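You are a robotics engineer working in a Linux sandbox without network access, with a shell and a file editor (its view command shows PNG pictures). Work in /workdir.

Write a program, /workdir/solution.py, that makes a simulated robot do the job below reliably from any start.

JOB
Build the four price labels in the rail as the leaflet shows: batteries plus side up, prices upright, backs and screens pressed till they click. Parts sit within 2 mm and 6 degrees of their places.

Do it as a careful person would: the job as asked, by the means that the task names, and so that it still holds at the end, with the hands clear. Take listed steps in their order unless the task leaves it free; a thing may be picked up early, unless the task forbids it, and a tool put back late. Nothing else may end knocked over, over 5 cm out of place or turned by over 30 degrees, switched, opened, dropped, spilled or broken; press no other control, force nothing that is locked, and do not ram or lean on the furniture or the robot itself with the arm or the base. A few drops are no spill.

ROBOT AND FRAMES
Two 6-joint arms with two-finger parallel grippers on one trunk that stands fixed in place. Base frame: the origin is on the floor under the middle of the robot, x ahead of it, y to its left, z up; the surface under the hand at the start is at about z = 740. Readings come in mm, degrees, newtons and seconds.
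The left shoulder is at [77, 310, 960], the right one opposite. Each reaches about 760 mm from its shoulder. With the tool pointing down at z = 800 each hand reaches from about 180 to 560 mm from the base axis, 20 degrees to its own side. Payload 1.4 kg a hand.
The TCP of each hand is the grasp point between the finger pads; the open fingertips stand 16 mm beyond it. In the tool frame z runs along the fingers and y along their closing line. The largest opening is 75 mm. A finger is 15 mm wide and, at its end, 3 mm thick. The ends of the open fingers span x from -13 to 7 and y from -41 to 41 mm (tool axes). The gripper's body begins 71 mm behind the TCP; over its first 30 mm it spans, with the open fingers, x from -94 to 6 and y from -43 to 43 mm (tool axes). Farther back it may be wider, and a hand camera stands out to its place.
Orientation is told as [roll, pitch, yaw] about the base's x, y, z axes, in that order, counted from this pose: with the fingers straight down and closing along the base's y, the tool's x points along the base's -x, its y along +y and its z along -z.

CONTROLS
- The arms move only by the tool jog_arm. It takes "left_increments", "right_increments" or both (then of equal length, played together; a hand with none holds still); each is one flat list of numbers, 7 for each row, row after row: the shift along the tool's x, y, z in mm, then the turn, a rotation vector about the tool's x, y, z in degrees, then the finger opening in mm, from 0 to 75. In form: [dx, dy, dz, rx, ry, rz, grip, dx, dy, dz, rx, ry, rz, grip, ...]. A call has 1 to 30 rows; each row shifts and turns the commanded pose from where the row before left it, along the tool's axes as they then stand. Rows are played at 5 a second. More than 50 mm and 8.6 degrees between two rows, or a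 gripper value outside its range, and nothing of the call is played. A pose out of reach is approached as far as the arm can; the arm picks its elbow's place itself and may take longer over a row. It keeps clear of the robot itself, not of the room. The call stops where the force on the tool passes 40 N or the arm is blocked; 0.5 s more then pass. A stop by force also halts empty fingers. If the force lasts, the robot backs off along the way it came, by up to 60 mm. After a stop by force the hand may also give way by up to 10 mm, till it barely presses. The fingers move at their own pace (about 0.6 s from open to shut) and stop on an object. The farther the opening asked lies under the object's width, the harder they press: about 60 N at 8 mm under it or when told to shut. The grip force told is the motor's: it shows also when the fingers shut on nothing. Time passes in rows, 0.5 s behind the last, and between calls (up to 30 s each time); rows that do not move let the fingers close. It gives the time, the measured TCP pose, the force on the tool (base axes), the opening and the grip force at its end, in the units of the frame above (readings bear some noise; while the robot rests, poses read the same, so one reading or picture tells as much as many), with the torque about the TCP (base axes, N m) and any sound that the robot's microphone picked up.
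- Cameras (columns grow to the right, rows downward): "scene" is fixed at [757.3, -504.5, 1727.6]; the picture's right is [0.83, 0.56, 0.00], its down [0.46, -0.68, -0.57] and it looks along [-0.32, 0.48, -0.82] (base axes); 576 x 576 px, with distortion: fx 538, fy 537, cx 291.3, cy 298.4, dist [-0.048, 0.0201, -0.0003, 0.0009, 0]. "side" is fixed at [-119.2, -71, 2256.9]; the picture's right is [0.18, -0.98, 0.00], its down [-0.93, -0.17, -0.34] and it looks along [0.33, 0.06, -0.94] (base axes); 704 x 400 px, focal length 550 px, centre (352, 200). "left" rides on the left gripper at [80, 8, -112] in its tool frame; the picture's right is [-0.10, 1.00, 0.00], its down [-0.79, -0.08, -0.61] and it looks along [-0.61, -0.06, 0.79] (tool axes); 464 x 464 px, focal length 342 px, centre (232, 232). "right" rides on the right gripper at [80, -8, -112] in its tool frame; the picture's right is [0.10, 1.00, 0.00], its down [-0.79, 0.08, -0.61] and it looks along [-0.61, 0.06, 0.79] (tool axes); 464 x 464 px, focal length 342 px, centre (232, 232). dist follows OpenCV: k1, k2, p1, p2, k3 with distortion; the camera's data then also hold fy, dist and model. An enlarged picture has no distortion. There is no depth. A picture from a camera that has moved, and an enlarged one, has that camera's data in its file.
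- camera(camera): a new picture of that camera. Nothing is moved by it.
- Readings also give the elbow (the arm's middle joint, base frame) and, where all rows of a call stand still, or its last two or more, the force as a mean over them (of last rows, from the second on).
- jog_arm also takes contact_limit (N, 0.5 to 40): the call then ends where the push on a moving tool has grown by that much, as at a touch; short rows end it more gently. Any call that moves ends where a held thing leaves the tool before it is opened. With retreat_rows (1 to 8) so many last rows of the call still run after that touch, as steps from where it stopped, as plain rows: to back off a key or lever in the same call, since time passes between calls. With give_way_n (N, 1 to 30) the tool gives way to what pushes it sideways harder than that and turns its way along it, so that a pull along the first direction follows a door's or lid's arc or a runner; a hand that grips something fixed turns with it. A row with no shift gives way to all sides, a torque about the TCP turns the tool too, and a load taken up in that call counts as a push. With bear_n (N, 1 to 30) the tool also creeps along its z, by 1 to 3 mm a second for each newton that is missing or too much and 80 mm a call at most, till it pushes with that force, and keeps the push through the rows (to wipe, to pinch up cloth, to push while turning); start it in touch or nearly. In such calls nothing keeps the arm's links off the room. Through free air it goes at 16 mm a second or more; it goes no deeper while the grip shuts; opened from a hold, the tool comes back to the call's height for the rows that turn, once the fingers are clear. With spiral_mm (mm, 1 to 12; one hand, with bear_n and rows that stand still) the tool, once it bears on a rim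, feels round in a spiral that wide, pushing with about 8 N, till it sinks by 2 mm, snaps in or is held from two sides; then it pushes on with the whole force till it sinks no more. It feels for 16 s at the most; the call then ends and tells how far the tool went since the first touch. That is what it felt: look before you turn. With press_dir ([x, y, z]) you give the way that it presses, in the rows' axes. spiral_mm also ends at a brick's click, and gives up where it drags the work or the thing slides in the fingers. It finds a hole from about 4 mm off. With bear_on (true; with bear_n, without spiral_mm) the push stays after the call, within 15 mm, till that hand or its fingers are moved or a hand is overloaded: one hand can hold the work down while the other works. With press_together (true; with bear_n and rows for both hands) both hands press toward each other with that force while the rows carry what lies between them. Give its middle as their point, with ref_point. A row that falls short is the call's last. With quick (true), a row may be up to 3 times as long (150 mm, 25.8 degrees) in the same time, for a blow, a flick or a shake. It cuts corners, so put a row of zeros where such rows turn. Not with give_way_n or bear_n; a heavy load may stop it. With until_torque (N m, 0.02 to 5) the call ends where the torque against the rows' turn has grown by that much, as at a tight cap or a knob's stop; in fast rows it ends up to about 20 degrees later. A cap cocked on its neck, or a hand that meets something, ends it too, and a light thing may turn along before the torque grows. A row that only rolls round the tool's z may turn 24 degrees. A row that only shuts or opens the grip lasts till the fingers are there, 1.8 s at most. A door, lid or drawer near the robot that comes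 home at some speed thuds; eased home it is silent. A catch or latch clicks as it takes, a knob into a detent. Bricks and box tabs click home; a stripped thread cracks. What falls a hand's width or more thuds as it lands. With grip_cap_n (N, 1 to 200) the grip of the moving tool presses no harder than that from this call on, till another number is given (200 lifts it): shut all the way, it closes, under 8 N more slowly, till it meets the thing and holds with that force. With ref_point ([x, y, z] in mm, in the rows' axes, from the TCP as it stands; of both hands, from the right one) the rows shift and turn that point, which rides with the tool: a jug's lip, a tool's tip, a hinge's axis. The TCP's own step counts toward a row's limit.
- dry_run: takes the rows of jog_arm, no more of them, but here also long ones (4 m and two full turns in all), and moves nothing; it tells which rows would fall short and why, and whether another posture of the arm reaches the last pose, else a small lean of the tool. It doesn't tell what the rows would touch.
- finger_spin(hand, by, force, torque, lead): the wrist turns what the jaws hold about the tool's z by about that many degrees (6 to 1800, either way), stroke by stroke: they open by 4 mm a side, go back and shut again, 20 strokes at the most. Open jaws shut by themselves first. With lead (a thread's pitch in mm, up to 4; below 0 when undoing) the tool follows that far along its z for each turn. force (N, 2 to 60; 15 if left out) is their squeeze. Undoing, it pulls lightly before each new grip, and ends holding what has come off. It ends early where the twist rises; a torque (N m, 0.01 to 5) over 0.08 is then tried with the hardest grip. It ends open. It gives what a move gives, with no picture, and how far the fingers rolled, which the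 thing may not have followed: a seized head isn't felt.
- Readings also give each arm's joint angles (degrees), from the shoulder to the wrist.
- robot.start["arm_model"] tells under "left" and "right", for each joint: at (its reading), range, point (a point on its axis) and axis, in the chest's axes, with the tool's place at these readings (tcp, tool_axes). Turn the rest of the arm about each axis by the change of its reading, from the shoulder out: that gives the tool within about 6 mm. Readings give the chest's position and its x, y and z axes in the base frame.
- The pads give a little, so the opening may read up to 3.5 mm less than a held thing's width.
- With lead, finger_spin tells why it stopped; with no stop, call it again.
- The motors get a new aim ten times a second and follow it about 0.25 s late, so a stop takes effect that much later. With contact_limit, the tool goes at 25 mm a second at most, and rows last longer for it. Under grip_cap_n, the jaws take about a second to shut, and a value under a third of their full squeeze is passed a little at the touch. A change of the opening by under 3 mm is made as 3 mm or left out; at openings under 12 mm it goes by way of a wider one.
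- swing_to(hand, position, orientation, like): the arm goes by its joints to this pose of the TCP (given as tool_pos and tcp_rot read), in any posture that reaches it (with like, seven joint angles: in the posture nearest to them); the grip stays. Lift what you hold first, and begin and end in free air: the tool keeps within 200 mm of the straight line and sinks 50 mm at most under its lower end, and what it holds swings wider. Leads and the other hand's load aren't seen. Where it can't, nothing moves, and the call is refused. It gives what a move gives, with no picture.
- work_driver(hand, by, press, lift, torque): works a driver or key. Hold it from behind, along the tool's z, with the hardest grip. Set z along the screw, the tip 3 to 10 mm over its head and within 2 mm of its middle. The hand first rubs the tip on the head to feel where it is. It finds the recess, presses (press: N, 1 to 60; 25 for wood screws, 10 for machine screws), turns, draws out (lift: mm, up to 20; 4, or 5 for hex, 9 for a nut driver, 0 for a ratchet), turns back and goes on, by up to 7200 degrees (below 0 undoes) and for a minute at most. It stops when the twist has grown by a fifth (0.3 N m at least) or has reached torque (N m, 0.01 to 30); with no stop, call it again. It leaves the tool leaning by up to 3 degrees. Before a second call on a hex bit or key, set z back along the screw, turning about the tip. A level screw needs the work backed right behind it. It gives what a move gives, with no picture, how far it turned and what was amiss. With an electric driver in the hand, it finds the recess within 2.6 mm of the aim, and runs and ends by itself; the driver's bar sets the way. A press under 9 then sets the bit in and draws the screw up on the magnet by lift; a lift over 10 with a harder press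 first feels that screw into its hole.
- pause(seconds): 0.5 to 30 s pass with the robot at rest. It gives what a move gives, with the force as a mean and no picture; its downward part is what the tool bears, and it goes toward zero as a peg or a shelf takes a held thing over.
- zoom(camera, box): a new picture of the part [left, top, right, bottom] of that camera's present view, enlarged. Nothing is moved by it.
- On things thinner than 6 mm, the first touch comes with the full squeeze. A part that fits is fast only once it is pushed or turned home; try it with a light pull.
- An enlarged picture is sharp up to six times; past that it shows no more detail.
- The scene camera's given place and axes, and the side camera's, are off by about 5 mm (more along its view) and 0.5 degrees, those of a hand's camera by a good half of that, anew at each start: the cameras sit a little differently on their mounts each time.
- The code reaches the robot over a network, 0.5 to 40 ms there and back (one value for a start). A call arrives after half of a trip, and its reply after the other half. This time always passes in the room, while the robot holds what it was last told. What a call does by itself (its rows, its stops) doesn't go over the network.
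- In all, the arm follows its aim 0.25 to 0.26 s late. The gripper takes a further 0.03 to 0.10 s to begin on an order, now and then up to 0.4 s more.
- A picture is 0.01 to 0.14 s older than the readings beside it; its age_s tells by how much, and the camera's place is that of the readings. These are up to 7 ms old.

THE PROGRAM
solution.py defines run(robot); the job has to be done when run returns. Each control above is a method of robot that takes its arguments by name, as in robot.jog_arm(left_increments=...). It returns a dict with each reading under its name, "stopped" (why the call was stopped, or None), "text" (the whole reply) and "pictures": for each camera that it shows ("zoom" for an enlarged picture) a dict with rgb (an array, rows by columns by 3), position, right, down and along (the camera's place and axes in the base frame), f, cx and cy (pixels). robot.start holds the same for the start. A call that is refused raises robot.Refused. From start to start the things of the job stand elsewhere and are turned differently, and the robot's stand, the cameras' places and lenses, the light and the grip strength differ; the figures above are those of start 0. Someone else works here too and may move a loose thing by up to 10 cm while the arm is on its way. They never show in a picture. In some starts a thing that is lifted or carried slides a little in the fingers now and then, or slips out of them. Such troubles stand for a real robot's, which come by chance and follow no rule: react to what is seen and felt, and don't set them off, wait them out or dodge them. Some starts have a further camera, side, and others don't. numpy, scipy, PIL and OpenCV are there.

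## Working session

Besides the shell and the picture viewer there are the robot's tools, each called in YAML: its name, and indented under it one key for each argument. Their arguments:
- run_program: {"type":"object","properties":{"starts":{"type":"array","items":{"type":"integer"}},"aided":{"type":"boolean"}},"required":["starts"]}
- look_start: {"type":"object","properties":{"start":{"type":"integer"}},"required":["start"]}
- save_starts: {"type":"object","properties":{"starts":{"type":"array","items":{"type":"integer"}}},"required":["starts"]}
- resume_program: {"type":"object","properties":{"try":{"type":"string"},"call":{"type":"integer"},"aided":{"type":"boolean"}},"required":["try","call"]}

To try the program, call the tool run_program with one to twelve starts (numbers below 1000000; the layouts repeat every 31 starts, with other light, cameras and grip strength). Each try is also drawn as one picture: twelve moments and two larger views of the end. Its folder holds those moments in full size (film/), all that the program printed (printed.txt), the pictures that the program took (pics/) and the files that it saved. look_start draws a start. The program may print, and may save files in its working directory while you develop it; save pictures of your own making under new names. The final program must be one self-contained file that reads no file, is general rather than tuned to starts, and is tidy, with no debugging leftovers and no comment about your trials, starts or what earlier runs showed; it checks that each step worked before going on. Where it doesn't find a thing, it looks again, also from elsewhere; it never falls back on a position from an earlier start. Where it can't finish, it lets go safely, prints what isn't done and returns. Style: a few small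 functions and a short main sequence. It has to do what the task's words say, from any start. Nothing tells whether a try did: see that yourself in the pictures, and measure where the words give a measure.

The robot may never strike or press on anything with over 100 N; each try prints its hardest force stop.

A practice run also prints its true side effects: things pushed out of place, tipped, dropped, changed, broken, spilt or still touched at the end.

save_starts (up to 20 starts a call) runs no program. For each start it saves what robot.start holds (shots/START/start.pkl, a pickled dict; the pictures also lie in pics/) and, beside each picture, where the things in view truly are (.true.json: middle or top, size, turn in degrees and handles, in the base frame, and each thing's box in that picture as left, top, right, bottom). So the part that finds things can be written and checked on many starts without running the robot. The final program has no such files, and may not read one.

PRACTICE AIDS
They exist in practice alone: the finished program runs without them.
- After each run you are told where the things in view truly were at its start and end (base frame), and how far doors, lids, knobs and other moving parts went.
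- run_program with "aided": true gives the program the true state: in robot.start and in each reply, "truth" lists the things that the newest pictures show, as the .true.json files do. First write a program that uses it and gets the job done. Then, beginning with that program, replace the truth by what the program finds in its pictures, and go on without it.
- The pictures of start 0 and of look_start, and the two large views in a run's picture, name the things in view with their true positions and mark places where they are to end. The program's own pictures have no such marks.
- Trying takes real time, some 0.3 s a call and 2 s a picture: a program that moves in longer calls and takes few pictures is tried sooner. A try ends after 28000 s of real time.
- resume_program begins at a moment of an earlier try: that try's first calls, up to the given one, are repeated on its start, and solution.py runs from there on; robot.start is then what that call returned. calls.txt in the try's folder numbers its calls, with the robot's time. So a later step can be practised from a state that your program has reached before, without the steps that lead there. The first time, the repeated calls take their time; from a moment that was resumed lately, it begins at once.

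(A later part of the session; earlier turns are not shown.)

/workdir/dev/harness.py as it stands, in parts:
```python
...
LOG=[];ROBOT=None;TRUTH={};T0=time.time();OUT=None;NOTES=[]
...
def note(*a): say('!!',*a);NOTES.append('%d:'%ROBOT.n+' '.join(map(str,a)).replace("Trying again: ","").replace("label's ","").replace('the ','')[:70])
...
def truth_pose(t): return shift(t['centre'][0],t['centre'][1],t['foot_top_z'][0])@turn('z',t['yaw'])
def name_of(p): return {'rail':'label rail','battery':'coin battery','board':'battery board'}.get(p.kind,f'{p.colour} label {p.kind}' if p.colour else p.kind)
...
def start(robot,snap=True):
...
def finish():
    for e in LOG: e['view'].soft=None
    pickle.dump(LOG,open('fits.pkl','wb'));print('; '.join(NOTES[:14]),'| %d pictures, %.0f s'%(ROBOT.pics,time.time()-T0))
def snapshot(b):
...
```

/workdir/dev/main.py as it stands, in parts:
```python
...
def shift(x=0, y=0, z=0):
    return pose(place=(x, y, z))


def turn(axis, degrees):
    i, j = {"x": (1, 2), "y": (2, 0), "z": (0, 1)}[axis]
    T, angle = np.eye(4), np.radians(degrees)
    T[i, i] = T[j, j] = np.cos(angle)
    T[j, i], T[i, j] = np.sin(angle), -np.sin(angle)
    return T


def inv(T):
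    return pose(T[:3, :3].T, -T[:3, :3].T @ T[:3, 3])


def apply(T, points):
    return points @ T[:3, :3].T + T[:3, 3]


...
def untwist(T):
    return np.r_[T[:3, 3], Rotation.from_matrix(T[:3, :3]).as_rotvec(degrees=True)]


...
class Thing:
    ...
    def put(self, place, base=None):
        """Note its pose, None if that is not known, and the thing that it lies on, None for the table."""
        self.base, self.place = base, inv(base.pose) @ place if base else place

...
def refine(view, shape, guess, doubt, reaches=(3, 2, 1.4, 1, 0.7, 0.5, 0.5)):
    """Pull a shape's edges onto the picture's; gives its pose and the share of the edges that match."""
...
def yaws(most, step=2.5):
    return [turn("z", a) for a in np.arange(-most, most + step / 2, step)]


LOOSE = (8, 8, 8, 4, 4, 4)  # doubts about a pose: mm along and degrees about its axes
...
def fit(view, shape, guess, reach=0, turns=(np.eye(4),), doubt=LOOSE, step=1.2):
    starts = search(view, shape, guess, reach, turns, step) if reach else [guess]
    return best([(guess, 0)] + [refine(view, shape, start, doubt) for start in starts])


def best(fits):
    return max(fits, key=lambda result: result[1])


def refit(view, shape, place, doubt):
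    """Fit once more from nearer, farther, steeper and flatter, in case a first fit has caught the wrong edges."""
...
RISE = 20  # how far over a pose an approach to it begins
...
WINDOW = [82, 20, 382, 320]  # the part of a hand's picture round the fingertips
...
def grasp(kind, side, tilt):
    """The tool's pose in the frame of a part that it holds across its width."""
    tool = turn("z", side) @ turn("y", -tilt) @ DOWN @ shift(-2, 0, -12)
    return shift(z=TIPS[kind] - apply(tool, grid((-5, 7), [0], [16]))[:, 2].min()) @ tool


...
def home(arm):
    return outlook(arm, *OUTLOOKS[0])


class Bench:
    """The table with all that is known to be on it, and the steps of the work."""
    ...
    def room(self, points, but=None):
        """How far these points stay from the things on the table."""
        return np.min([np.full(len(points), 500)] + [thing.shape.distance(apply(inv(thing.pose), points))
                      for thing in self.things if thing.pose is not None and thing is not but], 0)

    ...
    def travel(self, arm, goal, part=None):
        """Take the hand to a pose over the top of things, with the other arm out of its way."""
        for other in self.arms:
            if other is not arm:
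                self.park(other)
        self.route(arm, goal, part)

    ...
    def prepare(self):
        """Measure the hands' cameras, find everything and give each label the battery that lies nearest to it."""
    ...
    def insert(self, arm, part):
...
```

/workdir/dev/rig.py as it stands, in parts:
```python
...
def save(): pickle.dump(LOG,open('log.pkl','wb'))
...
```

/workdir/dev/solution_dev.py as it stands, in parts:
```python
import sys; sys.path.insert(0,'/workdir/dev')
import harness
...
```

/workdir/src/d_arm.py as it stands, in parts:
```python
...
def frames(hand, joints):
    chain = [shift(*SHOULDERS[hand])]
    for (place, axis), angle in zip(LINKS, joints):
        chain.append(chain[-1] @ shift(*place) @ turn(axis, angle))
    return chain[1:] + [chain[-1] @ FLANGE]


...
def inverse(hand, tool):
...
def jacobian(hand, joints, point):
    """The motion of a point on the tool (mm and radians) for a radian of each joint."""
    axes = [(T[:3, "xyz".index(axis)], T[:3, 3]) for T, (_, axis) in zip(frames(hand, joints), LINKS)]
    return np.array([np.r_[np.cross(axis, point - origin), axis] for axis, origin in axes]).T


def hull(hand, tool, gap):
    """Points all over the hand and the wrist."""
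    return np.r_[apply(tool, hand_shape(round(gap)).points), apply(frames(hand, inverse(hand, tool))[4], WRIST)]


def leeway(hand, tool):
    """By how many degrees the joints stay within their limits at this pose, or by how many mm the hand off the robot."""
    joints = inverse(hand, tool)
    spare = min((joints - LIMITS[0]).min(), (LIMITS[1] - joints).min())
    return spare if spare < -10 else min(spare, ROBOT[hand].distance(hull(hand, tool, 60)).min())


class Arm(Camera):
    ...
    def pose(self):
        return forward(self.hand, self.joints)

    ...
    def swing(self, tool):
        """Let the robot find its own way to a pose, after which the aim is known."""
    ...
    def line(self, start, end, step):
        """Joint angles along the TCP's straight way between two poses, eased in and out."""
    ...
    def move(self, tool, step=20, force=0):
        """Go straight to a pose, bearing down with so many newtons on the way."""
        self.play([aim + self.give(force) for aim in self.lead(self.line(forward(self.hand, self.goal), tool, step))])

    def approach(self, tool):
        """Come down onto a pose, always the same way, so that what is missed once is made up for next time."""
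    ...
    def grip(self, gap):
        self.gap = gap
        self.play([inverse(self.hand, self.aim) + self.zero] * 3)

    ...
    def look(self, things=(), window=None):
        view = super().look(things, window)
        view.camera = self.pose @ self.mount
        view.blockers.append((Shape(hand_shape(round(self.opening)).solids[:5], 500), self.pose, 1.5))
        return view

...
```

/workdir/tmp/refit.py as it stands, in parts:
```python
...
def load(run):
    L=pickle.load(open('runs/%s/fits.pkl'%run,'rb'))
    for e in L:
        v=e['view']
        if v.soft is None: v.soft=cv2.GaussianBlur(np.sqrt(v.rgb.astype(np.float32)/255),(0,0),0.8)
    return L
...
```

```bash
cd /workdir; cat > solution.py <<'E'
import sys; sys.path.insert(0,'/workdir/dev')
from harness import *
import harness as H
def run(robot):
    robot=start(robot,False);b=Bench(robot);out=[];rng=np.random.default_rng(1)
    try:
        b.prepare()
        for a in b.arms:
            n=0;tries=0
            while n<42 and tries<3000:
                tries+=1
                thing=b.rail if n%3<2 else rng.choice([p for p in b.parts if p.kind!='battery' and p.pose is not None])
                at=shift(rng.uniform(-170,170),0,16) if thing is b.rail else shift()
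                T=shift(z=rng.uniform(45,70))@thing.pose@at@turn('z',rng.uniform(-180,180))@grasp('back',0,rng.uniform(-20,40))
                if leeway(a.hand,T)<4 or leeway(a.hand,shift(z=20)@T)<4 or b.room(hull(a.hand,T,62)).min()<28: continue
                n+=1;a.gap=62
                try:
                    a.zero=a.zero*0
                    b.travel(a,shift(z=RISE)@T)
                    if n%4: a.approach(T)
                    else: a.move(shift(z=-5)@T);a.move(shift(z=6)@T)
                    for t in b.things:
                        if t.kind!='battery' and name_of(t) in TRUTH: t.put(truth_pose(TRUTH[name_of(t)]))
                    v=a.look(b.things,WINDOW)
                    for t in b.things:
                        if t.kind!='battery' and name_of(t) in TRUTH: t.put(truth_pose(TRUTH[name_of(t)]))
                    P,m=fit(v,thing.shape,thing.pose,40,yaws(5),(10,10,10,4,4,4))
                    P,m=best([(P,m),refit(v,thing.shape,P,LOOSE)])
                    P,m=refine(v,thing.shape,P,(20,20,20,8,8,8),(1,.7,.5,.5,.5))
                    out.append(dict(hand=a.hand,read=a.read,mount=a.mount,name=name_of(thing),true=thing.pose,place=P,match=m,up=n%4==0,reply={k:x for k,x in a.reply.items() if k not in('pictures','truth')},aim=a.aim,n=robot.n))
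                except Mishap as m:
                    note(m);a.swing(shift(z=30)@a.pose)
    except Exception: traceback.print_exc(file=sys.stdout)
    pickle.dump(out,open('err.pkl','wb'));H.LOG.clear();finish()
E
```

```text
(no output)
```

run_program:
  starts: [8,2,5]
  aided: true

```text
start 8: the program ran to its end; ended at 838 s after 295 calls; force stops 0; side effects: none; picture: runs/028_start8/film.png
truly, at the start (base frame, mm): label rail middle [469.0, 97.0, 751.0], turned -92.0 degrees; coin battery middle [569.0, 178.0, 759.0], turned -87.0 degrees; coin battery middle [572.0, 118.0, 759.0], turned -87.0 degrees; coin battery middle [575.0, 58.0, 759.0], turned -87.0 degrees; coin battery middle [579.0, -2.0, 759.0], turned -87.0 degrees; green label back middle [479.0, 392.0, 751.0], turned 34.0 degrees; green label screen middle [549.0, -215.0, 746.0], turned -156.0 degrees; white label back middle [724.0, 447.0, 751.0], turned 134.0 degrees; white label screen middle [257.0, -321.0, 746.0], turned -4.0 degrees; red label back middle [438.0, 504.0, 751.0], turned 106.0 degrees; red label screen middle [338.0, 39.0, 746.0], turned -70.0 degrees; yellow label back middle [370.0, 324.0, 751.0], turned 94.0 degrees; yellow label screen middle [432.0, -238.0, 746.0], turned 59.0 degrees; battery board middle [574.0, 88.0, 748.0], turned -87.0 degrees; leaflet middle [736.0, 109.0, 873.0], turned -97.0 degrees
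truly, at the end (base frame, mm): label rail middle [469.0, 97.0, 751.0], turned -92.0 degrees; coin battery middle [569.0, 178.0, 759.0], turned -87.0 degrees; coin battery middle [572.0, 118.0, 759.0], turned -87.0 degrees; coin battery middle [575.0, 58.0, 759.0], turned -87.0 degrees; coin battery middle [579.0, -2.0, 759.0], turned -87.0 degrees; green label back middle [479.0, 392.0, 751.0], turned 34.0 degrees; green label screen middle [549.0, -215.0, 746.0], turned -156.0 degrees; white label back middle [724.0, 447.0, 751.0], turned 134.0 degrees; white label screen middle [257.0, -321.0, 746.0], turned -4.0 degrees; red label back middle [438.0, 504.0, 751.0], turned 106.0 degrees; red label screen middle [338.0, 39.0, 746.0], turned -70.0 degrees; yellow label back middle [370.0, 324.0, 751.0], turned 94.0 degrees; yellow label screen middle [432.0, -238.0, 746.0], turned 59.0 degrees; battery board middle [574.0, 88.0, 748.0], turned -87.0 degrees; leaflet middle [736.0, 109.0, 873.0], turned -97.0 degrees
 | 97 pictures, 780 s

start 2: the program ran to its end; ended at 807 s after 293 calls; force stops 0; side effects: none; picture: runs/028_start2/film.png
truly, at the start (base frame, mm): label rail middle [421.0, 92.0, 751.0], turned -90.0 degrees; coin battery middle [501.0, 118.0, 759.0], turned -84.0 degrees; coin battery middle [507.0, 58.0, 759.0], turned -84.0 degrees; coin battery middle [514.0, -2.0, 759.0], turned -84.0 degrees; coin battery middle [521.0, -61.0, 759.0], turned -84.0 degrees; green label back middle [313.0, 577.0, 751.0], turned 114.0 degrees; green label screen middle [500.0, -184.0, 746.0], turned 24.0 degrees; white label back middle [508.0, 277.0, 751.0], turned -76.0 degrees; white label screen middle [307.0, -87.0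, 746.0], turned 108.0 degrees; red label back middle [281.0, 224.0, 751.0], turned -127.0 degrees; red label screen middle [364.0, -340.0, 746.0], turned 56.0 degrees; yellow label back middle [440.0, 441.0, 751.0], turned 16.0 degrees; yellow label screen middle [326.0, -223.0, 746.0], turned 130.0 degrees; battery board middle [511.0, 28.0, 748.0], turned -84.0 degrees; leaflet middle [698.0, 90.0, 873.0], turned -81.0 degrees
truly, at the end (base frame, mm): label rail middle [421.0, 92.0, 751.0], turned -90.0 degrees; coin battery middle [501.0, 118.0, 759.0], turned -84.0 degrees; coin battery middle [507.0, 58.0, 759.0], turned -84.0 degrees; coin battery middle [514.0, -2.0, 759.0], turned -84.0 degrees; coin battery middle [521.0, -61.0, 759.0], turned -84.0 degrees; green label back middle [313.0, 577.0, 751.0], turned 114.0 degrees; green label screen middle [500.0, -184.0, 746.0], turned 24.0 degrees; white label back middle [508.0, 277.0, 751.0], turned -76.0 degrees; white label screen middle [307.0, -87.0, 746.0], turned 108.0 degrees; red label back middle [281.0, 224.0, 751.0], turned -127.0 degrees; red label screen middle [364.0, -340.0, 746.0], turned 56.0 degrees; yellow label back middle [440.0, 441.0, 751.0], turned 16.0 degrees; yellow label screen middle [326.0, -223.0, 746.0], turned 130.0 degrees; end cap middle [393.0, -607.0, 754.0], turned 0.0 degrees; battery board middle [511.0, 28.0, 748.0], turned -84.0 degrees
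 | 97 pictures, 739 s

start 5: the program ran to its end; ended at 839 s after 297 calls; force stops 0; side effects: none; picture: runs/028_start5/film.png
truly, at the start (base frame, mm): label rail middle [471.0, -108.0, 751.0], turned -90.0 degrees; coin battery middle [565.0, 12.0, 759.0], turned -87.0 degrees; coin battery middle [568.0, -48.0, 759.0], turned -87.0 degrees; coin battery middle [570.0, -108.0, 759.0], turned -87.0 degrees; coin battery middle [573.0, -168.0, 759.0], turned -87.0 degrees; green label back middle [558.0, 204.0, 751.0], turned 171.0 degrees; green label screen middle [578.0, -288.0, 746.0], turned -121.0 degrees; white label back middle [456.0, 298.0, 751.0], turned 72.0 degrees; white label screen middle [338.0, -355.0, 746.0], turned 134.0 degrees; red label back middle [328.0, -93.0, 751.0], turned -97.0 degrees; red label screen middle [329.0, -483.0, 746.0], turned -33.0 degrees; yellow label back middle [448.0, 181.0, 751.0], turned -145.0 degrees; yellow label screen middle [682.0, -490.0, 746.0], turned 100.0 degrees; battery board middle [569.0, -78.0, 748.0], turned -87.0 degrees
truly, at the end (base frame, mm): label rail middle [471.0, -108.0, 751.0], turned -90.0 degrees; coin battery middle [565.0, 12.0, 759.0], turned -87.0 degrees; coin battery middle [568.0, -48.0, 759.0], turned -87.0 degrees; coin battery middle [570.0, -108.0, 759.0], turned -87.0 degrees; coin battery middle [573.0, -168.0, 759.0], turned -87.0 degrees; green label back middle [558.0, 204.0, 751.0], turned 171.0 degrees; green label screen middle [578.0, -288.0, 746.0], turned -121.0 degrees; white label back middle [456.0, 298.0, 751.0], turned 72.0 degrees; white label screen middle [338.0, -355.0, 746.0], turned 134.0 degrees; red label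 back middle [328.0, -93.0, 751.0], turned -97.0 degrees; red label screen middle [329.0, -483.0, 746.0], turned -33.0 degrees; yellow label back middle [448.0, 181.0, 751.0], turned -145.0 degrees; yellow label screen middle [682.0, -490.0, 746.0], turned 100.0 degrees; end cap middle [443.0, -807.0, 754.0], turned 0.0 degrees
 | 97 pictures, 766 s
```

```bash
cd /workdir; cat > tmp/err.py <<'E'
import sys,pickle;sys.path[:0]=['dev','tmp']
from harness import *
def data(run):
    D=[]
    for e in pickle.load(open(f'runs/{run}/err.pkl','rb')):
        if e['match']<0.6: continue
        h=e['hand'];e['q']=inverse(h,e['read']);e['rel']=inv(e['read'])@e['place']  # thing in the true tool's frame
        e['tool']=e['true']@inv(e['rel']);e['e']=inverse(h,e['tool'])-e['q'];D.append(e)
    return D
if __name__=='__main__':
  from PIL import Image,ImageDraw
  runs=['028_start8','028_start2','028_start5'];W=Image.new('RGB',(6*220,6*150),'white');d=ImageDraw.Draw(W)
  for r,run in enumerate(runs):
    D=data(run)
    for k,h in enumerate(('left','right')):
        E=[e for e in D if e['hand']==h];X=np.array([e['e'] for e in E]);Q=np.array([e['q'] for e in E])
        raw=np.array([untwist(pose(e['tool'][:3,:3]@e['read'][:3,:3].T,(e['tool']-e['read'])[:3,3])) for e in E])
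        print(run,h,len(E),'mean',np.median(X,0),'sd',X.std(0),'raw',raw.mean(0),raw.std(0))
        for j in range(6):
            ox,oy=j*220,(2*r+k)*150;d.rectangle([ox,oy,ox+219,oy+149],outline='grey');d.line([ox,oy+75,ox+220,oy+75],fill='lightgrey')
            lo,hi=Q[:,j].min(),Q[:,j].max();d.text((ox+2,oy+2),'%s j%d %.0f..%.0f'%(h,j,lo,hi),fill='black')
            for e in E:
                x=ox+10+200*(e['q'][j]-lo)/(hi-lo);y=oy+75-e['e'][j]*12
                d.ellipse([x-2,y-2,x+2,y+2],fill='red' if e['up'] else 'blue' if 'rail' in e['name'] else 'green')
  W.save('tmp/m.png')
E
python tmp/err.py
```

```text
028_start8 left 37 mean [-0.3 -4.4  6.2 -6.8  1.2  1.2] sd [1.1 0.6 1.9 1.9 0.7 1.2] raw [-2.  -2.4  5.1 -1.5 -4.3 -1.6] [1.9 7.5 5.1 1.7 1.3 0.4]
028_start8 right 33 mean [-0.6  4.6 -7.   7.8  1.3 -1.2] sd [1.  2.3 4.3 3.5 0.8 1.5] raw [ 1.2 -7.9 -3.4 -3.4  3.8  0.1] [4.7 6.6 3.4 1.6 1.4 0.9]
028_start2 left 42 mean [ 0.8  1.4 -1.9  2.4  0.1 -1.1] sd [0.5 0.6 1.2 1.1 0.3 0.6] raw [ 1.4  4.1 -0.9  0.1  1.5  1.9] [1.8 3.2 2.4 1.  0.6 0.3]
028_start2 right 42 mean [-0.1  0.6 -0.8  1.1  0.8  1.4] sd [0.4 0.9 1.3 1.1 0.6 0.6] raw [ 0.9 -2.8 -1.8 -0.8  0.5 -1.7] [1.7 2.7 2.9 0.9 0.8 0.3]
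028_start5 left 28 mean [ 2.2  2.4 -3.7  5.   2.6 -4.3] sd [0.3 1.4 2.6 1.9 0.6 0.3] raw [-1.5 11.1 -4.9 -1.4  4.7  5.8] [3.6 7.  4.2 1.7 1.6 0.9]
028_start5 right 22 mean [ 0.8 -1.   2.2 -3.8  1.9  2.1] sd [1.1 0.8 1.5 1.1 0.7 1.3] raw [ 1.6  1.1 -3.7 -1.3 -2.2 -1.3] [3.7 4.8 3.6 0.9 0.8 0.5]
```

View /workdir/tmp/m.png

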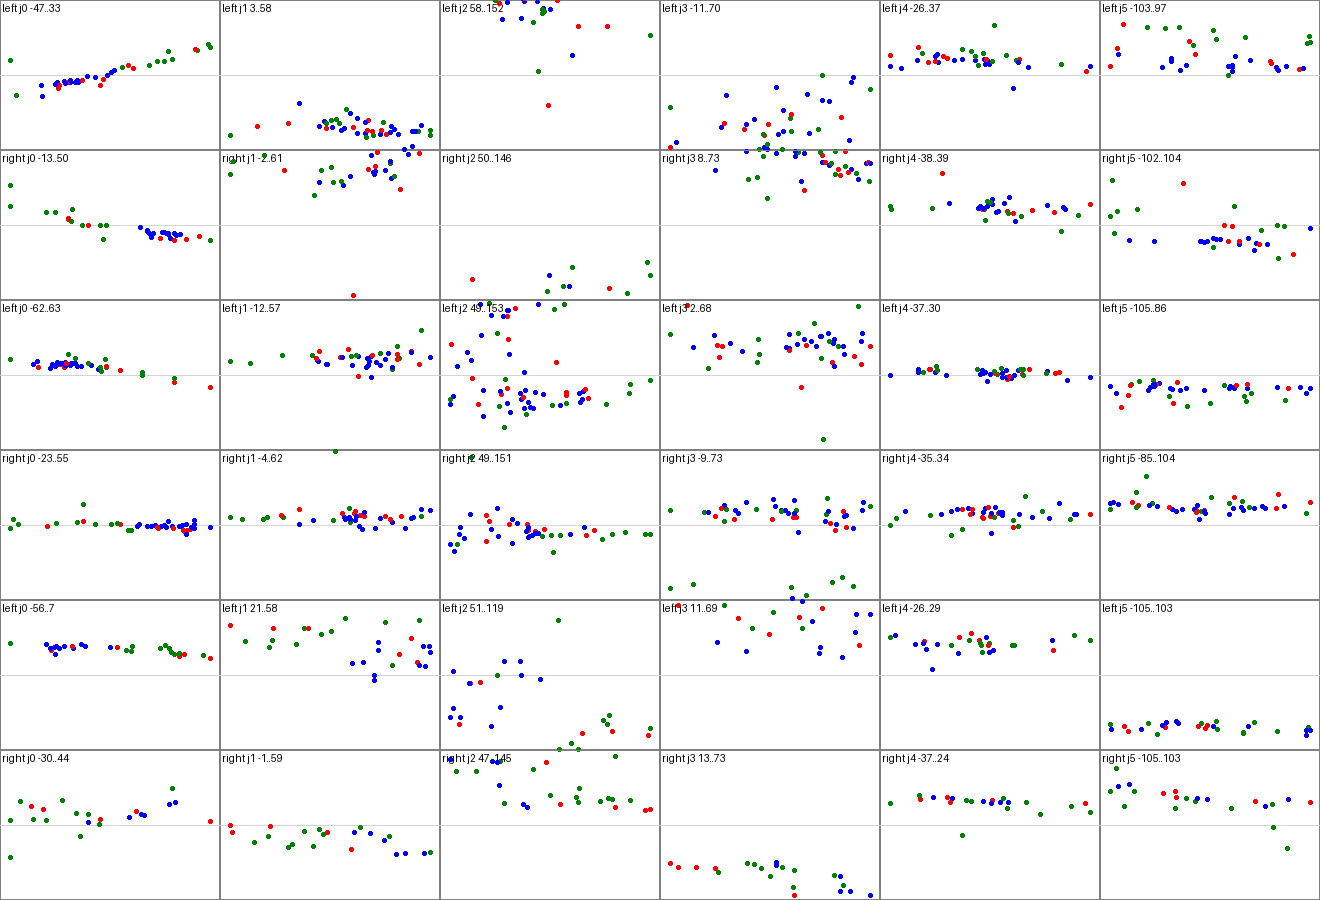

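```bash
cd /workdir; cat > tmp/err2.py <<'E'
from err import *
from scipy.optimize import least_squares
def feats(e):
    h,q=e['hand'],e['q'];P=e['read'][:3,3];J=jacobian(h,q,P);J=np.r_[J[:3]*np.pi/180,J[3:]]
    def rigid(T):
        R,o=T[:3,:3],T[:3,3];return np.c_[np.r_[R,np.zeros((3,3))],np.r_[np.cross(R.T,P-o).T*np.pi/180,R]]
    F=frames(h,q)
    # gravity torques from rough point masses
    M=[(1,(0,0,130),1.2),(2,(-50,0,130),1.0),(3,(0,0,40),0.4),(4,(0,0,30),0.4),(5,(10,0,70),0.7)];tau=np.zeros(6)
    for k,c,m in M:
        Jk=jacobian(h,q,apply(F[k],np.array(c,float)));tau[:k+1]+=-9.8*m*Jk[2,:k+1]/1000
    return dict(joint=J,base=rigid(shift(*SHOULDERS[h])),tool=rigid(e['read']),grav=(J*tau)[:,1:5],gain=J*(q-[0,35,90,40,0,0])/50,
        sin=J*np.sin(np.radians(q)),cos=J*np.cos(np.radians(q)),back=J*(1 if e['up'] else -1),gsign=(J*np.tanh(tau*5))[:,1:5],
        **{'l%d'%k:rigid(F[k]) for k in range(5)}),tau
def resid(e): return untwist(pose(e['tool'][:3,:3]@e['read'][:3,:3].T,(e['tool']-e['read'])[:3,3]))
def solve(E,keys,lam=0.02):
    A=np.array([np.hstack([e['F'][k] for k in keys]) for e in E]);y=np.array([e['y'] for e in E]);w0=np.array([1,1,1,2.5,2.5,2.5])/1.5
    w=np.ones(len(E))
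    for it in range(8):
        W=(w[:,None]*w0);M=(A*W[...,None]).reshape(-1,A.shape[2]);x=np.linalg.solve(M.T@M+lam*np.eye(A.shape[2]),M.T@(y*W).ravel())
        r=y-A@x;w=1/np.sqrt(1+((r*w0)**2).mean(1)/2)
    return x,r
if __name__=='__main__':
  S=[]
  for run in ['028_start8','028_start2','028_start5']:
    D=data(run)
    for e in D: e['F'],e['tau']=feats(e);e['y']=resid(e)
    S+=[[e for e in D if e['hand']==h] for h in('left','right')]
  for keys in (['joint'],['tool'],['base'],['joint','tool'],['joint','base'],['joint','grav'],['joint','gain'],['joint','back'],['joint','sin','cos'],['joint','base','tool'],['joint','base','tool','grav'],['joint','base','tool','gain'],['base','tool','l0','l1','l2','l3','l4'],['base','tool','l0','l1','l2','l3','l4','grav']):
    R=[solve(E,keys)[1] for E in S];print('%-45s'%' '.join(keys),np.round(1.48*np.median(np.abs(np.vstack(R)),0),2).tolist(),[round(float(1.48*np.median(np.abs(r[:,:3]))),1) for r in R])
  for keys in (['joint'],['joint','base'],['joint','tool'],['joint','grav']):
    print(keys)
    for E in S: print(solve(E,keys)[0])
E
python tmp/err2.py
```

```text
joint                                         [2.37, 3.1, 2.55, 0.41, 0.55, 0.28] [4.6, 3.4, 2.0, 1.7, 3.4, 2.8]
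tool                                          [3.84, 5.37, 3.24, 1.42, 1.8, 0.32] [5.7, 5.9, 3.6, 2.7, 6.7, 2.7]
base                                          [2.71, 3.98, 3.88, 1.24, 0.93, 1.0] [4.0, 4.0, 2.9, 2.3, 8.3, 4.3]
joint tool                                    [2.15, 2.45, 2.2, 0.38, 0.47, 0.25] [3.5, 3.0, 1.9, 1.5, 2.9, 1.5]
joint base                                    [0.84, 0.98, 1.39, 0.28, 0.43, 0.28] [0.8, 1.0, 0.9, 1.0, 1.1, 3.0]
joint grav                                    [1.8, 2.54, 1.76, 0.46, 0.53, 0.3] [2.4, 2.3, 1.6, 1.4, 2.5, 2.9]
joint gain                                    [1.75, 1.39, 1.82, 0.47, 0.47, 0.61] [1.3, 1.8, 1.5, 1.3, 2.6, 2.7]
joint back                                    [2.27, 2.87, 1.68, 0.39, 0.55, 0.29] [3.9, 3.1, 1.3, 1.1, 2.6, 2.8]
joint sin cos                                 [1.51, 1.33, 1.84, 0.45, 0.5, 0.55] [1.2, 1.8, 1.4, 1.2, 2.8, 2.9]
joint base tool                               [0.74, 0.73, 1.2, 0.27, 0.33, 0.27] [0.6, 1.0, 0.8, 0.9, 1.0, 1.0]
joint base tool grav                          [0.65, 0.59, 1.2, 0.24, 0.32, 0.27] [0.6, 0.7, 0.8, 0.8, 1.0, 0.8]
joint base tool gain                          [0.64, 0.59, 1.13, 0.22, 0.31, 0.25] [0.6, 0.8, 0.8, 0.9, 0.9, 0.8]
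base tool l0 l1 l2 l3 l4                      [0.59, 0.65, 1.24, 0.25, 0.33, 0.21] [0.6, 0.7, 0.8, 0.8, 0.9, 0.8]
base tool l0 l1 l2 l3 l4 grav                 [0.59, 0.65, 1.15, 0.25, 0.32, 0.21] [0.5, 0.8, 0.7, 0.7, 1.0, 0.9]
['joint']
[-0.3 -4.1  5.9 -6.4  1.   1.3]
[-0.8  3.6 -5.8  7.   1.1 -1.3]
[ 0.8  1.  -1.7  2.2  0.  -1.2]
[-0.2  0.6 -0.8  1.1  0.7  1.4]
[ 2.1  2.6 -4.   5.7  2.4 -4.7]
[ 0.8 -0.8  2.  -3.5  1.7  1.9]
['joint', 'base']
[  0.3   0.6  -0.9  -4.4   1.5   2.1 -23.2   0.1   3.1   0.2  -0.2   0.3]
[ 0.3  1.2 -0.4  5.9  1.4  0.2 21.1  0.2 -5.1  0.5 -1.4  0.3]
[ 0.   0.7 -0.   1.7  0.  -1.9  7.3  2.5  0.  -0.2 -0.6  0. ]
[ 0.1  1.2  0.1  0.7  0.1  1.9  3.7 -1.4 -0.6 -0.1 -1.5  0.1]
[ 0.   1.3 -0.1  3.9  2.4 -6.6 15.5 12.2  0.5  0.1 -0.9  0. ]
[ 0.3  0.7  0.1 -2.3  1.7  1.8 -5.9  1.1 -4.4  0.1 -1.   0.3]
['joint', 'tool']
[-0.2 -3.8  6.5 -7.1  1.2  0.7 -3.5 -0.2 -3.8 -0.2 -0.1  0.8]
[-0.8  2.7 -5.   6.6  1.1 -0.7 -0.1  0.   3.7  0.1  0.8 -0.7]
[ 0.8  0.9 -1.3  2.  -0.  -0.9 -0.6 -0.8  0.2  0.1  0.3 -0.3]
[-0.2  0.8 -0.7  0.9  0.6  0.9 -0.1  0.7 -1.3  0.1  0.1  0.4]
[ 2.1  2.8 -3.8  5.4  2.1 -3.1 -0.3 -2.1 -2.   0.7  0.2 -1.5]
[ 0.9 -1.4  2.5 -3.2  1.8  0.6 -4.6 -1.1  3.3 -0.  -0.2  1.4]
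['joint', 'grav']
[-0.3 -7.5  5.6 -6.3  1.1  1.4  0.3  0.1 -0.4  3.2]
[-0.8  5.2 -2.8  6.8  1.  -1.3 -0.1 -0.7  2.2 -3. ]
[ 0.8  1.4 -1.6  2.3  0.1 -1.2 -0.  -0.   0.7 -0.2]
[-0.2  0.6 -2.4  0.9  0.7  1.4 -0.   0.4  0.3 -1. ]
[ 2.1  3.5 -8.5  5.2  2.4 -4.7 -0.1  0.9  0.8 -0.6]
[ 0.8 -1.   2.4 -3.5  1.8  2.   0.  -0.1 -0.3 -2.1]
```

```bash
cd /workdir; grep calib runs/02[478]*/log.txt | cut -c6-120; cat > tmp/err3.py <<'E'
from err2 import *
S=[]
for run in ['028_start8','028_start2','028_start5']:
    D=data(run)
    for e in D:
        e['F'],e['tau']=feats(e);e['y']=resid(e);F=e['F'];F['trans']=F['base'][:,:3];F['tt']=F['tool'][:,:3];F['g1']=F['grav'][:,:1];F['g12']=F['grav'][:,:2];F['g123']=F['grav'][:,:3]
    S+=[[e for e in D if e['hand']==h] for h in('left','right')]
for keys in (['joint','trans'],['joint','trans','tt'],['joint','trans','tool'],['joint','trans','tt','g1'],['joint','trans','tt','g12'],['joint','trans','tool','g123'],['joint','trans','tool','g123','back'],['joint','base','tt']):
    R=[solve(E,keys)[1] for E in S];print('%-45s'%' '.join(keys),np.round(1.48*np.median(np.abs(np.vstack(R)),0),2).tolist(),[round(float(1.48*np.median(np.abs(r[:,:3]))),1) for r in R])
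np.set_printoptions(precision=2)
for keys in (['joint','trans','tt'],['joint','trans','tool','g12']):
    print(keys)
    for E in S:
        x=solve(E,keys,0.1)[0];print(x)
for E in S:
    x=solve(E,['joint','trans','tt'],0.1)[0];h=E[0]['hand'];sg=1 if h=='left' else -1
    print([np.round(np.c_[F['joint'],F['base'][:,:3]][:3]@x[:9]).tolist() for T in (shift(400,sg*300,800)@DOWN,shift(400,sg*150,800)@DOWN,shift(400,0,800)@DOWN,shift(300,sg*300,950)@DOWN) for F in [feats(dict(hand=h,q=inverse(h,T),read=T,up=0))[0]]])
print(np.array([e['tau'] for e in S[0]]).mean(0),np.array([e['tau'] for e in S[0]]).std(0))
E
python tmp/err3.py
```

```text
024_start0/log.txt:[2 1] calib 0.80 [ 80.5 5.5 -112.9 -28.5 -31.3 91.7]
024_start0/log.txt:[4 3] calib 0.94 [ 81. -6.4 -113.1 -30.6 -27.7 81.2]
024_start24/log.txt:[2 1] calib 0.74 [ 82.6 7.4 -115.4 -28.4 -31.4 91.9]
024_start24/log.txt:[4 3] calib 0.50 [ 78.3 -3.8 -105.5 -30.6 -27.7 81.2]
024_start5/log.txt:[2 2] calib 0.71 [ 79.1 5.7 -112.1 -28.4 -31.5 91.6]
024_start5/log.txt:[4 3] calib 0.45 [ 79. -11.1 -108.2 -30.7 -27.7 81.2]
024_start8/log.txt:[2 1] calib 0.84 [ 83.7 5.6 -111.9 -28.5 -31.4 91.8]
024_start8/log.txt:[4 3] calib 0.56 [ 82. -10.3 -109.1 -30.6 -27.9 81.1]
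027_start0/log.txt:[2 1] calib 0.80 [ 80.5 5.5 -112.9 -28.5 -31.3 91.7]
027_start0/log.txt:[4 3] calib 0.94 [ 81. -6.4 -113.1 -30.6 -27.7 81.2]
027_start24/log.txt:[2 1] calib 0.73 [ 82.6 7.4 -115.5 -28.4 -31.4 91.9]
027_start24/log.txt:[4 3] calib 0.51 [ 78.3 -3.8 -105.4 -30.6 -27.7 81.2]
027_start5/log.txt:[2 2] calib 0.72 [ 79.1 5.6 -112.2 -28.4 -31.5 91.6]
027_start5/log.txt:[4 3] calib 0.44 [ 79. -11.1 -108.2 -30.7 -27.7 81.2]
027_start8/log.txt:[2 1] calib 0.82 [ 83.7 5.5 -111.9 -28.5 -31.4 91.8]
027_start8/log.txt:[4 3] calib 0.50 [ 82. -10.4 -109. -30.6 -27.9 81.1]
028_start2/log.txt:[2 1] calib 0.63 [ 81.7 11.1 -112.3 -28.5 -31.3 91.8]
028_start2/log.txt:[4 3] calib 0.79 [ 76.9 -7.4 -109.8 -30.6 -27.7 81.1]
028_start5/log.txt:[2 2] calib 0.73 [ 79.1 5.6 -112.2 -28.4 -31.5 91.6]
028_start5/log.txt:[4 3] calib 0.45 [ 82.9 -9.3 -114.9 -30.6 -27.8 81.2]
028_start8/log.txt:[2 1] calib 0.82 [ 83.7 5.5 -111.9 -28.5 -31.4 91.8]
028_start8/log.txt:[4 3] calib 0.50 [ 82. -10.4 -109. -30.6 -27.9 81.1]
joint trans                                   [0.91, 1.07, 1.74, 0.34, 0.38, 0.29] [0.9, 1.2, 0.9, 1.2, 1.4, 3.3]
joint trans tt                                [0.9, 0.97, 1.64, 0.33, 0.4, 0.28] [0.8, 1.2, 0.9, 1.3, 1.3, 1.1]
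joint trans tool                              [0.9, 0.95, 1.53, 0.35, 0.33, 0.28] [0.8, 1.3, 0.9, 1.2, 1.4, 1.2]
joint trans tt g1                             [0.72, 0.67, 1.53, 0.34, 0.43, 0.27] [0.7, 1.0, 0.8, 1.0, 1.0, 1.0]
joint trans tt g12                            [0.75, 0.69, 1.48, 0.3, 0.4, 0.28] [0.7, 0.9, 0.8, 1.0, 1.3, 0.9]
joint trans tool g123                         [0.73, 0.69, 1.44, 0.26, 0.35, 0.28] [0.7, 0.8, 0.8, 0.9, 1.2, 0.8]
joint trans tool g123 back                    [0.71, 0.67, 0.83, 0.27, 0.39, 0.25] [0.6, 0.7, 0.5, 0.8, 1.0, 0.9]
joint base tt                                 [0.73, 0.72, 1.19, 0.28, 0.39, 0.27] [0.6, 0.9, 0.8, 1.0, 0.9, 1.0]
['joint', 'trans', 'tt']
[  0.46   0.12  -0.39  -4.52   1.29   2.09 -21.47   0.5    1.28  -0.91  -0.09  -1.66]
[ 0.38 -0.07 -0.46  5.86  1.45 -0.19 19.72  1.91 -3.92 -0.16  0.12  0.23]
[ 0.11 -0.07  0.24  1.68  0.06 -1.87  8.08  2.05 -1.51 -0.91 -0.04 -1.67]
[ 0.22  0.3   0.42  0.36  0.75  1.74  4.97 -1.04  1.36 -0.13  0.28 -1.49]
[ 0.26  0.93 -0.42  3.87  2.14 -6.35 14.29 10.67  0.04 -0.73 -0.   -2.36]
[ 0.63 -0.81  0.85 -2.35  1.71  1.87 -6.06  0.7  -2.02 -4.82 -1.53  4.06]
['joint', 'trans', 'tool', 'g12']
[  0.49  -0.95  -0.74  -4.49   1.33   1.29 -21.02   0.2   -0.82  -0.99   0.57  -1.63  -0.06   0.27   0.85   0.06   0.12]
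[ 0.29 -0.48 -1.73  5.41  1.41 -0.05 19.79  2.69 -3.73 -0.21  0.23  1.07  0.16  0.33 -0.23 -0.    0.38]
[ 0.11 -0.76  0.17  1.69  0.05 -1.14  8.3   1.89 -2.78 -0.95 -0.55 -1.62 -0.07  0.18 -0.72  0.04  0.05]
[ 0.01 -0.66 -1.49  0.41  0.67  1.05  4.77  0.75  0.06 -0.34  0.7  -0.26  0.14  0.05  0.51  0.03  0.47]
[ 0.39  0.34 -3.21  3.66  1.96 -3.84 13.92  8.97 -0.7  -1.08 -1.88 -1.42  0.32  0.22 -2.4   0.01  0.66]
[ 0.56 -1.09 -0.38 -2.47  1.8   0.67 -5.72  1.44 -1.83 -4.95 -0.62  4.69 -0.14 -0.02  1.15  0.    0.32]
[[-0.0, 1.0, -2.0], [-2.0, -6.0, -1.0], [-5.0, -11.0, -0.0], [-1.0, 0.0, -1.0]]
[[-2.0, -0.0, 2.0], [0.0, -8.0, 2.0], [3.0, -13.0, 1.0], [-3.0, -1.0, 2.0]]
[[-0.0, 1.0, -1.0], [1.0, 4.0, -1.0], [2.0, 6.0, -1.0], [-0.0, 1.0, -1.0]]
[[-0.0, -1.0, -1.0], [0.0, -2.0, -2.0], [2.0, -3.0, -3.0], [1.0, -1.0, -1.0]]
[[-2.0, 1.0, -1.0], [-2.0, 7.0, -1.0], [-1.0, 13.0, -2.0], [-0.0, 1.0, 1.0]]
[[0.0, 1.0, -2.0], [0.0, 4.0, -2.0], [-0.0, 7.0, -1.0], [-0.0, -0.0, -4.0]]
[ 0.    9.6   4.86  0.18 -0.   -0.  ] [0.   1.44 0.29 0.31 0.13 0.  ]
```

```bash
cd /workdir; python - <<'E'
from PIL import Image
import numpy as np
ims=[]
for r in ('028_start5','028_start8','027_start24','028_start2'):
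    ims.append(np.vstack([np.array(Image.open(f'runs/{r}/pics/00{k}_zoom.png').convert('RGB').resize((330,330))) for k in (2,4)]))
Image.fromarray(np.hstack(ims)).save('tmp/m.png');print(Image.open('runs/028_start5/pics/002_zoom.png').size)
E
```

```text
(464, 464)
```

View /workdir/tmp/m.png

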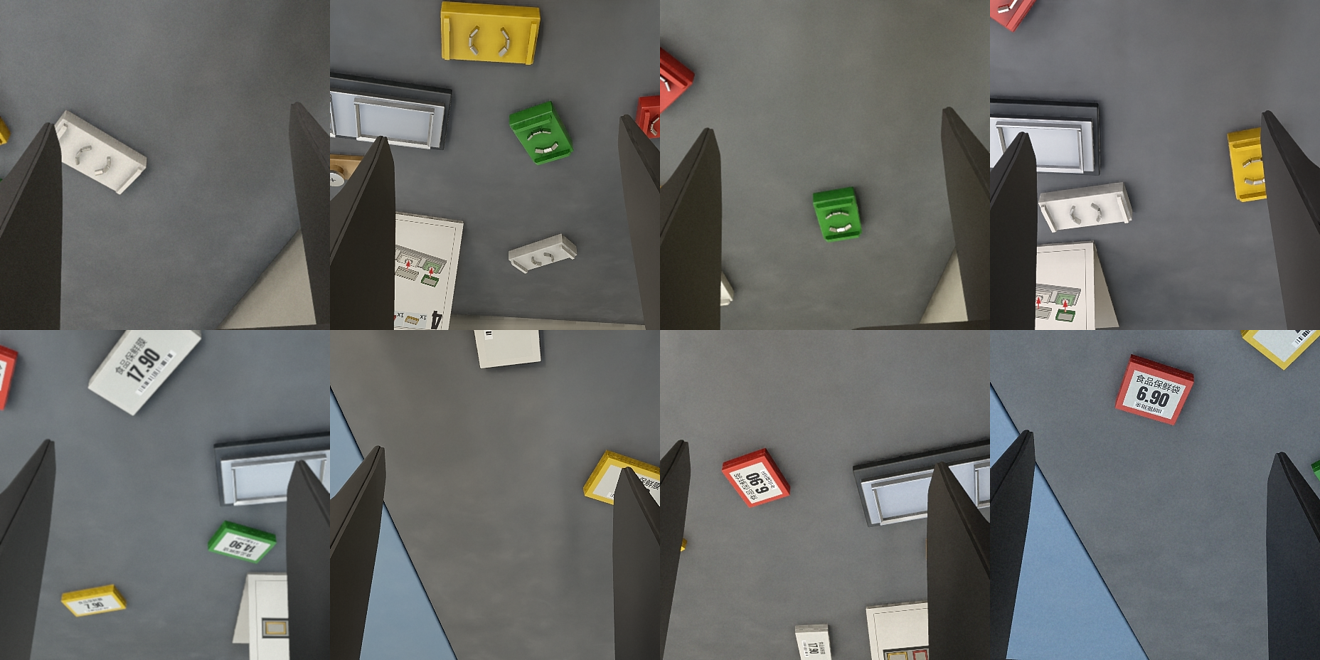

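```bash
cd /workdir; cat > solution.py <<'E'
import sys; sys.path.insert(0,'/workdir/dev')
from harness import *
import harness as H
def run(robot):
    b=Bench(robot);out=[]
    for a in b.arms:
        a.swing(home(a))
        for g in (62,42,20):
            a.grip(g);v=a.look(window=[100,80,364,344]);v.soft=None;v.blockers=[]
            out.append((a.hand,a.opening,a.pose,v))
    pickle.dump(out,open('cal.pkl','wb'))
E
```

```text
(no output)
```

run_program:
  starts: [5,8,24,2]
  aided: true

```text
start 5: the program ran to its end; ended at 10 s after 14 calls; force stops 0; side effects: none; picture: runs/029_start5/film.png
truly, at the start (base frame, mm): label rail middle [471.0, -108.0, 751.0], turned -90.0 degrees; coin battery middle [565.0, 12.0, 759.0], turned -87.0 degrees; coin battery middle [568.0, -48.0, 759.0], turned -87.0 degrees; coin battery middle [570.0, -108.0, 759.0], turned -87.0 degrees; coin battery middle [573.0, -168.0, 759.0], turned -87.0 degrees; green label back middle [558.0, 204.0, 751.0], turned 171.0 degrees; green label screen middle [578.0, -288.0, 746.0], turned -121.0 degrees; white label back middle [456.0, 298.0, 751.0], turned 72.0 degrees; white label screen middle [338.0, -355.0, 746.0], turned 134.0 degrees; red label back middle [328.0, -93.0, 751.0], turned -97.0 degrees; red label screen middle [329.0, -483.0, 746.0], turned -33.0 degrees; yellow label back middle [448.0, 181.0, 751.0], turned -145.0 degrees; yellow label screen middle [682.0, -490.0, 746.0], turned 100.0 degrees; battery board middle [569.0, -78.0, 748.0], turned -87.0 degrees
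truly, at the end (base frame, mm): label rail middle [471.0, -108.0, 751.0], turned -90.0 degrees; coin battery middle [565.0, 12.0, 759.0], turned -87.0 degrees; coin battery middle [568.0, -48.0, 759.0], turned -87.0 degrees; coin battery middle [570.0, -108.0, 759.0], turned -87.0 degrees; coin battery middle [573.0, -168.0, 759.0], turned -87.0 degrees; green label back middle [558.0, 204.0, 751.0], turned 171.0 degrees; green label screen middle [578.0, -288.0, 746.0], turned -121.0 degrees; white label back middle [456.0, 298.0, 751.0], turned 72.0 degrees; white label screen middle [338.0, -355.0, 746.0], turned 134.0 degrees; red label back middle [328.0, -93.0, 751.0], turned -97.0 degrees; red label screen middle [329.0, -483.0, 746.0], turned -33.0 degrees; yellow label back middle [448.0, 181.0, 751.0], turned -145.0 degrees; yellow label screen middle [682.0, -490.0, 746.0], turned 100.0 degrees

start 8: the program ran to its end; ended at 11 s after 14 calls; force stops 0; side effects: none; picture: runs/029_start8/film.png
truly, at the start (base frame, mm): label rail middle [469.0, 97.0, 751.0], turned -92.0 degrees; coin battery middle [569.0, 178.0, 759.0], turned -87.0 degrees; coin battery middle [572.0, 118.0, 759.0], turned -87.0 degrees; coin battery middle [575.0, 58.0, 759.0], turned -87.0 degrees; coin battery middle [579.0, -2.0, 759.0], turned -87.0 degrees; green label back middle [479.0, 392.0, 751.0], turned 34.0 degrees; green label screen middle [549.0, -215.0, 746.0], turned -156.0 degrees; white label back middle [724.0, 447.0, 751.0], turned 134.0 degrees; white label screen middle [257.0, -321.0, 746.0], turned -4.0 degrees; red label back middle [438.0, 504.0, 751.0], turned 106.0 degrees; red label screen middle [338.0, 39.0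, 746.0], turned -70.0 degrees; yellow label back middle [370.0, 324.0, 751.0], turned 94.0 degrees; yellow label screen middle [432.0, -238.0, 746.0], turned 59.0 degrees; battery board middle [574.0, 88.0, 748.0], turned -87.0 degrees; leaflet middle [736.0, 109.0, 873.0], turned -97.0 degrees
truly, at the end (base frame, mm): label rail middle [469.0, 97.0, 751.0], turned -92.0 degrees; coin battery middle [569.0, 178.0, 759.0], turned -87.0 degrees; coin battery middle [572.0, 118.0, 759.0], turned -87.0 degrees; coin battery middle [575.0, 58.0, 759.0], turned -87.0 degrees; coin battery middle [579.0, -2.0, 759.0], turned -87.0 degrees; green label back middle [479.0, 392.0, 751.0], turned 34.0 degrees; green label screen middle [549.0, -215.0, 746.0], turned -156.0 degrees; white label back middle [724.0, 447.0, 751.0], turned 134.0 degrees; white label screen middle [257.0, -321.0, 746.0], turned -4.0 degrees; red label back middle [438.0, 504.0, 751.0], turned 106.0 degrees; red label screen middle [338.0, 39.0, 746.0], turned -70.0 degrees; yellow label back middle [370.0, 324.0, 751.0], turned 94.0 degrees; yellow label screen middle [432.0, -238.0, 746.0], turned 59.0 degrees; end cap middle [443.0, -607.0, 754.0], turned 0.0 degrees

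start 24: the program ran to its end; ended at 10 s after 14 calls; force stops 0; side effects: none; picture: runs/029_start24/film.png
truly, at the start (base frame, mm): label rail middle [451.0, -102.0, 751.0], turned 98.0 degrees; coin battery middle [559.0, -17.0, 759.0], turned -87.0 degrees; coin battery middle [562.0, -77.0, 759.0], turned -87.0 degrees; coin battery middle [565.0, -137.0, 759.0], turned -87.0 degrees; coin battery middle [568.0, -197.0, 759.0], turned -87.0 degrees; green label back middle [534.0, 376.0, 751.0], turned -164.0 degrees; green label screen middle [258.0, -234.0, 746.0], turned 67.0 degrees; white label back middle [665.0, 223.0, 751.0], turned 15.0 degrees; white label screen middle [758.0, -382.0, 746.0], turned -2.0 degrees; red label back middle [374.0, 205.0, 751.0], turned -43.0 degrees; red label screen middle [440.0, -395.0, 746.0], turned -164.0 degrees; yellow label back middle [544.0, 194.0, 751.0], turned -158.0 degrees; yellow label screen middle [501.0, -528.0, 746.0], turned 29.0 degrees; battery board middle [563.0, -107.0, 748.0], turned -87.0 degrees
truly, at the end (base frame, mm): label rail middle [451.0, -102.0, 751.0], turned 98.0 degrees; coin battery middle [559.0, -17.0, 759.0], turned -87.0 degrees; coin battery middle [562.0, -77.0, 759.0], turned -87.0 degrees; coin battery middle [565.0, -137.0, 759.0], turned -87.0 degrees; coin battery middle [568.0, -197.0, 759.0], turned -87.0 degrees; green label back middle [534.0, 376.0, 751.0], turned -164.0 degrees; green label screen middle [258.0, -234.0, 746.0], turned 67.0 degrees; white label back middle [665.0, 223.0, 751.0], turned 15.0 degrees; white label screen middle [758.0, -382.0, 746.0], turned -2.0 degrees; red label back middle [374.0, 205.0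, 751.0], turned -43.0 degrees; red label screen middle [440.0, -395.0, 746.0], turned -164.0 degrees; yellow label back middle [544.0, 194.0, 751.0], turned -158.0 degrees; yellow label screen middle [501.0, -528.0, 746.0], turned 29.0 degrees; battery board middle [563.0, -107.0, 748.0], turned -87.0 degrees

start 2: the program ran to its end; ended at 10 s after 14 calls; force stops 0; side effects: none; picture: runs/029_start2/film.png
truly, at the start (base frame, mm): label rail middle [421.0, 92.0, 751.0], turned -90.0 degrees; coin battery middle [501.0, 118.0, 759.0], turned -84.0 degrees; coin battery middle [507.0, 58.0, 759.0], turned -84.0 degrees; coin battery middle [514.0, -2.0, 759.0], turned -84.0 degrees; coin battery middle [521.0, -61.0, 759.0], turned -84.0 degrees; green label back middle [313.0, 577.0, 751.0], turned 114.0 degrees; green label screen middle [500.0, -184.0, 746.0], turned 24.0 degrees; white label back middle [508.0, 277.0, 751.0], turned -76.0 degrees; white label screen middle [307.0, -87.0, 746.0], turned 108.0 degrees; red label back middle [281.0, 224.0, 751.0], turned -127.0 degrees; red label screen middle [364.0, -340.0, 746.0], turned 56.0 degrees; yellow label back middle [440.0, 441.0, 751.0], turned 16.0 degrees; yellow label screen middle [326.0, -223.0, 746.0], turned 130.0 degrees; battery board middle [511.0, 28.0, 748.0], turned -84.0 degrees; leaflet middle [698.0, 90.0, 873.0], turned -81.0 degrees
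truly, at the end (base frame, mm): label rail middle [421.0, 92.0, 751.0], turned -90.0 degrees; coin battery middle [501.0, 118.0, 759.0], turned -84.0 degrees; coin battery middle [507.0, 58.0, 759.0], turned -84.0 degrees; coin battery middle [514.0, -2.0, 759.0], turned -84.0 degrees; coin battery middle [521.0, -61.0, 759.0], turned -84.0 degrees; green label back middle [313.0, 577.0, 751.0], turned 114.0 degrees; green label screen middle [500.0, -184.0, 746.0], turned 24.0 degrees; white label back middle [508.0, 277.0, 751.0], turned -76.0 degrees; white label screen middle [307.0, -87.0, 746.0], turned 108.0 degrees; red label back middle [281.0, 224.0, 751.0], turned -127.0 degrees; red label screen middle [364.0, -340.0, 746.0], turned 56.0 degrees; yellow label back middle [440.0, 441.0, 751.0], turned 16.0 degrees; yellow label screen middle [326.0, -223.0, 746.0], turned 130.0 degrees; end cap middle [393.0, -607.0, 754.0], turned 0.0 degrees; battery board middle [511.0, 28.0, 748.0], turned -84.0 degrees
```

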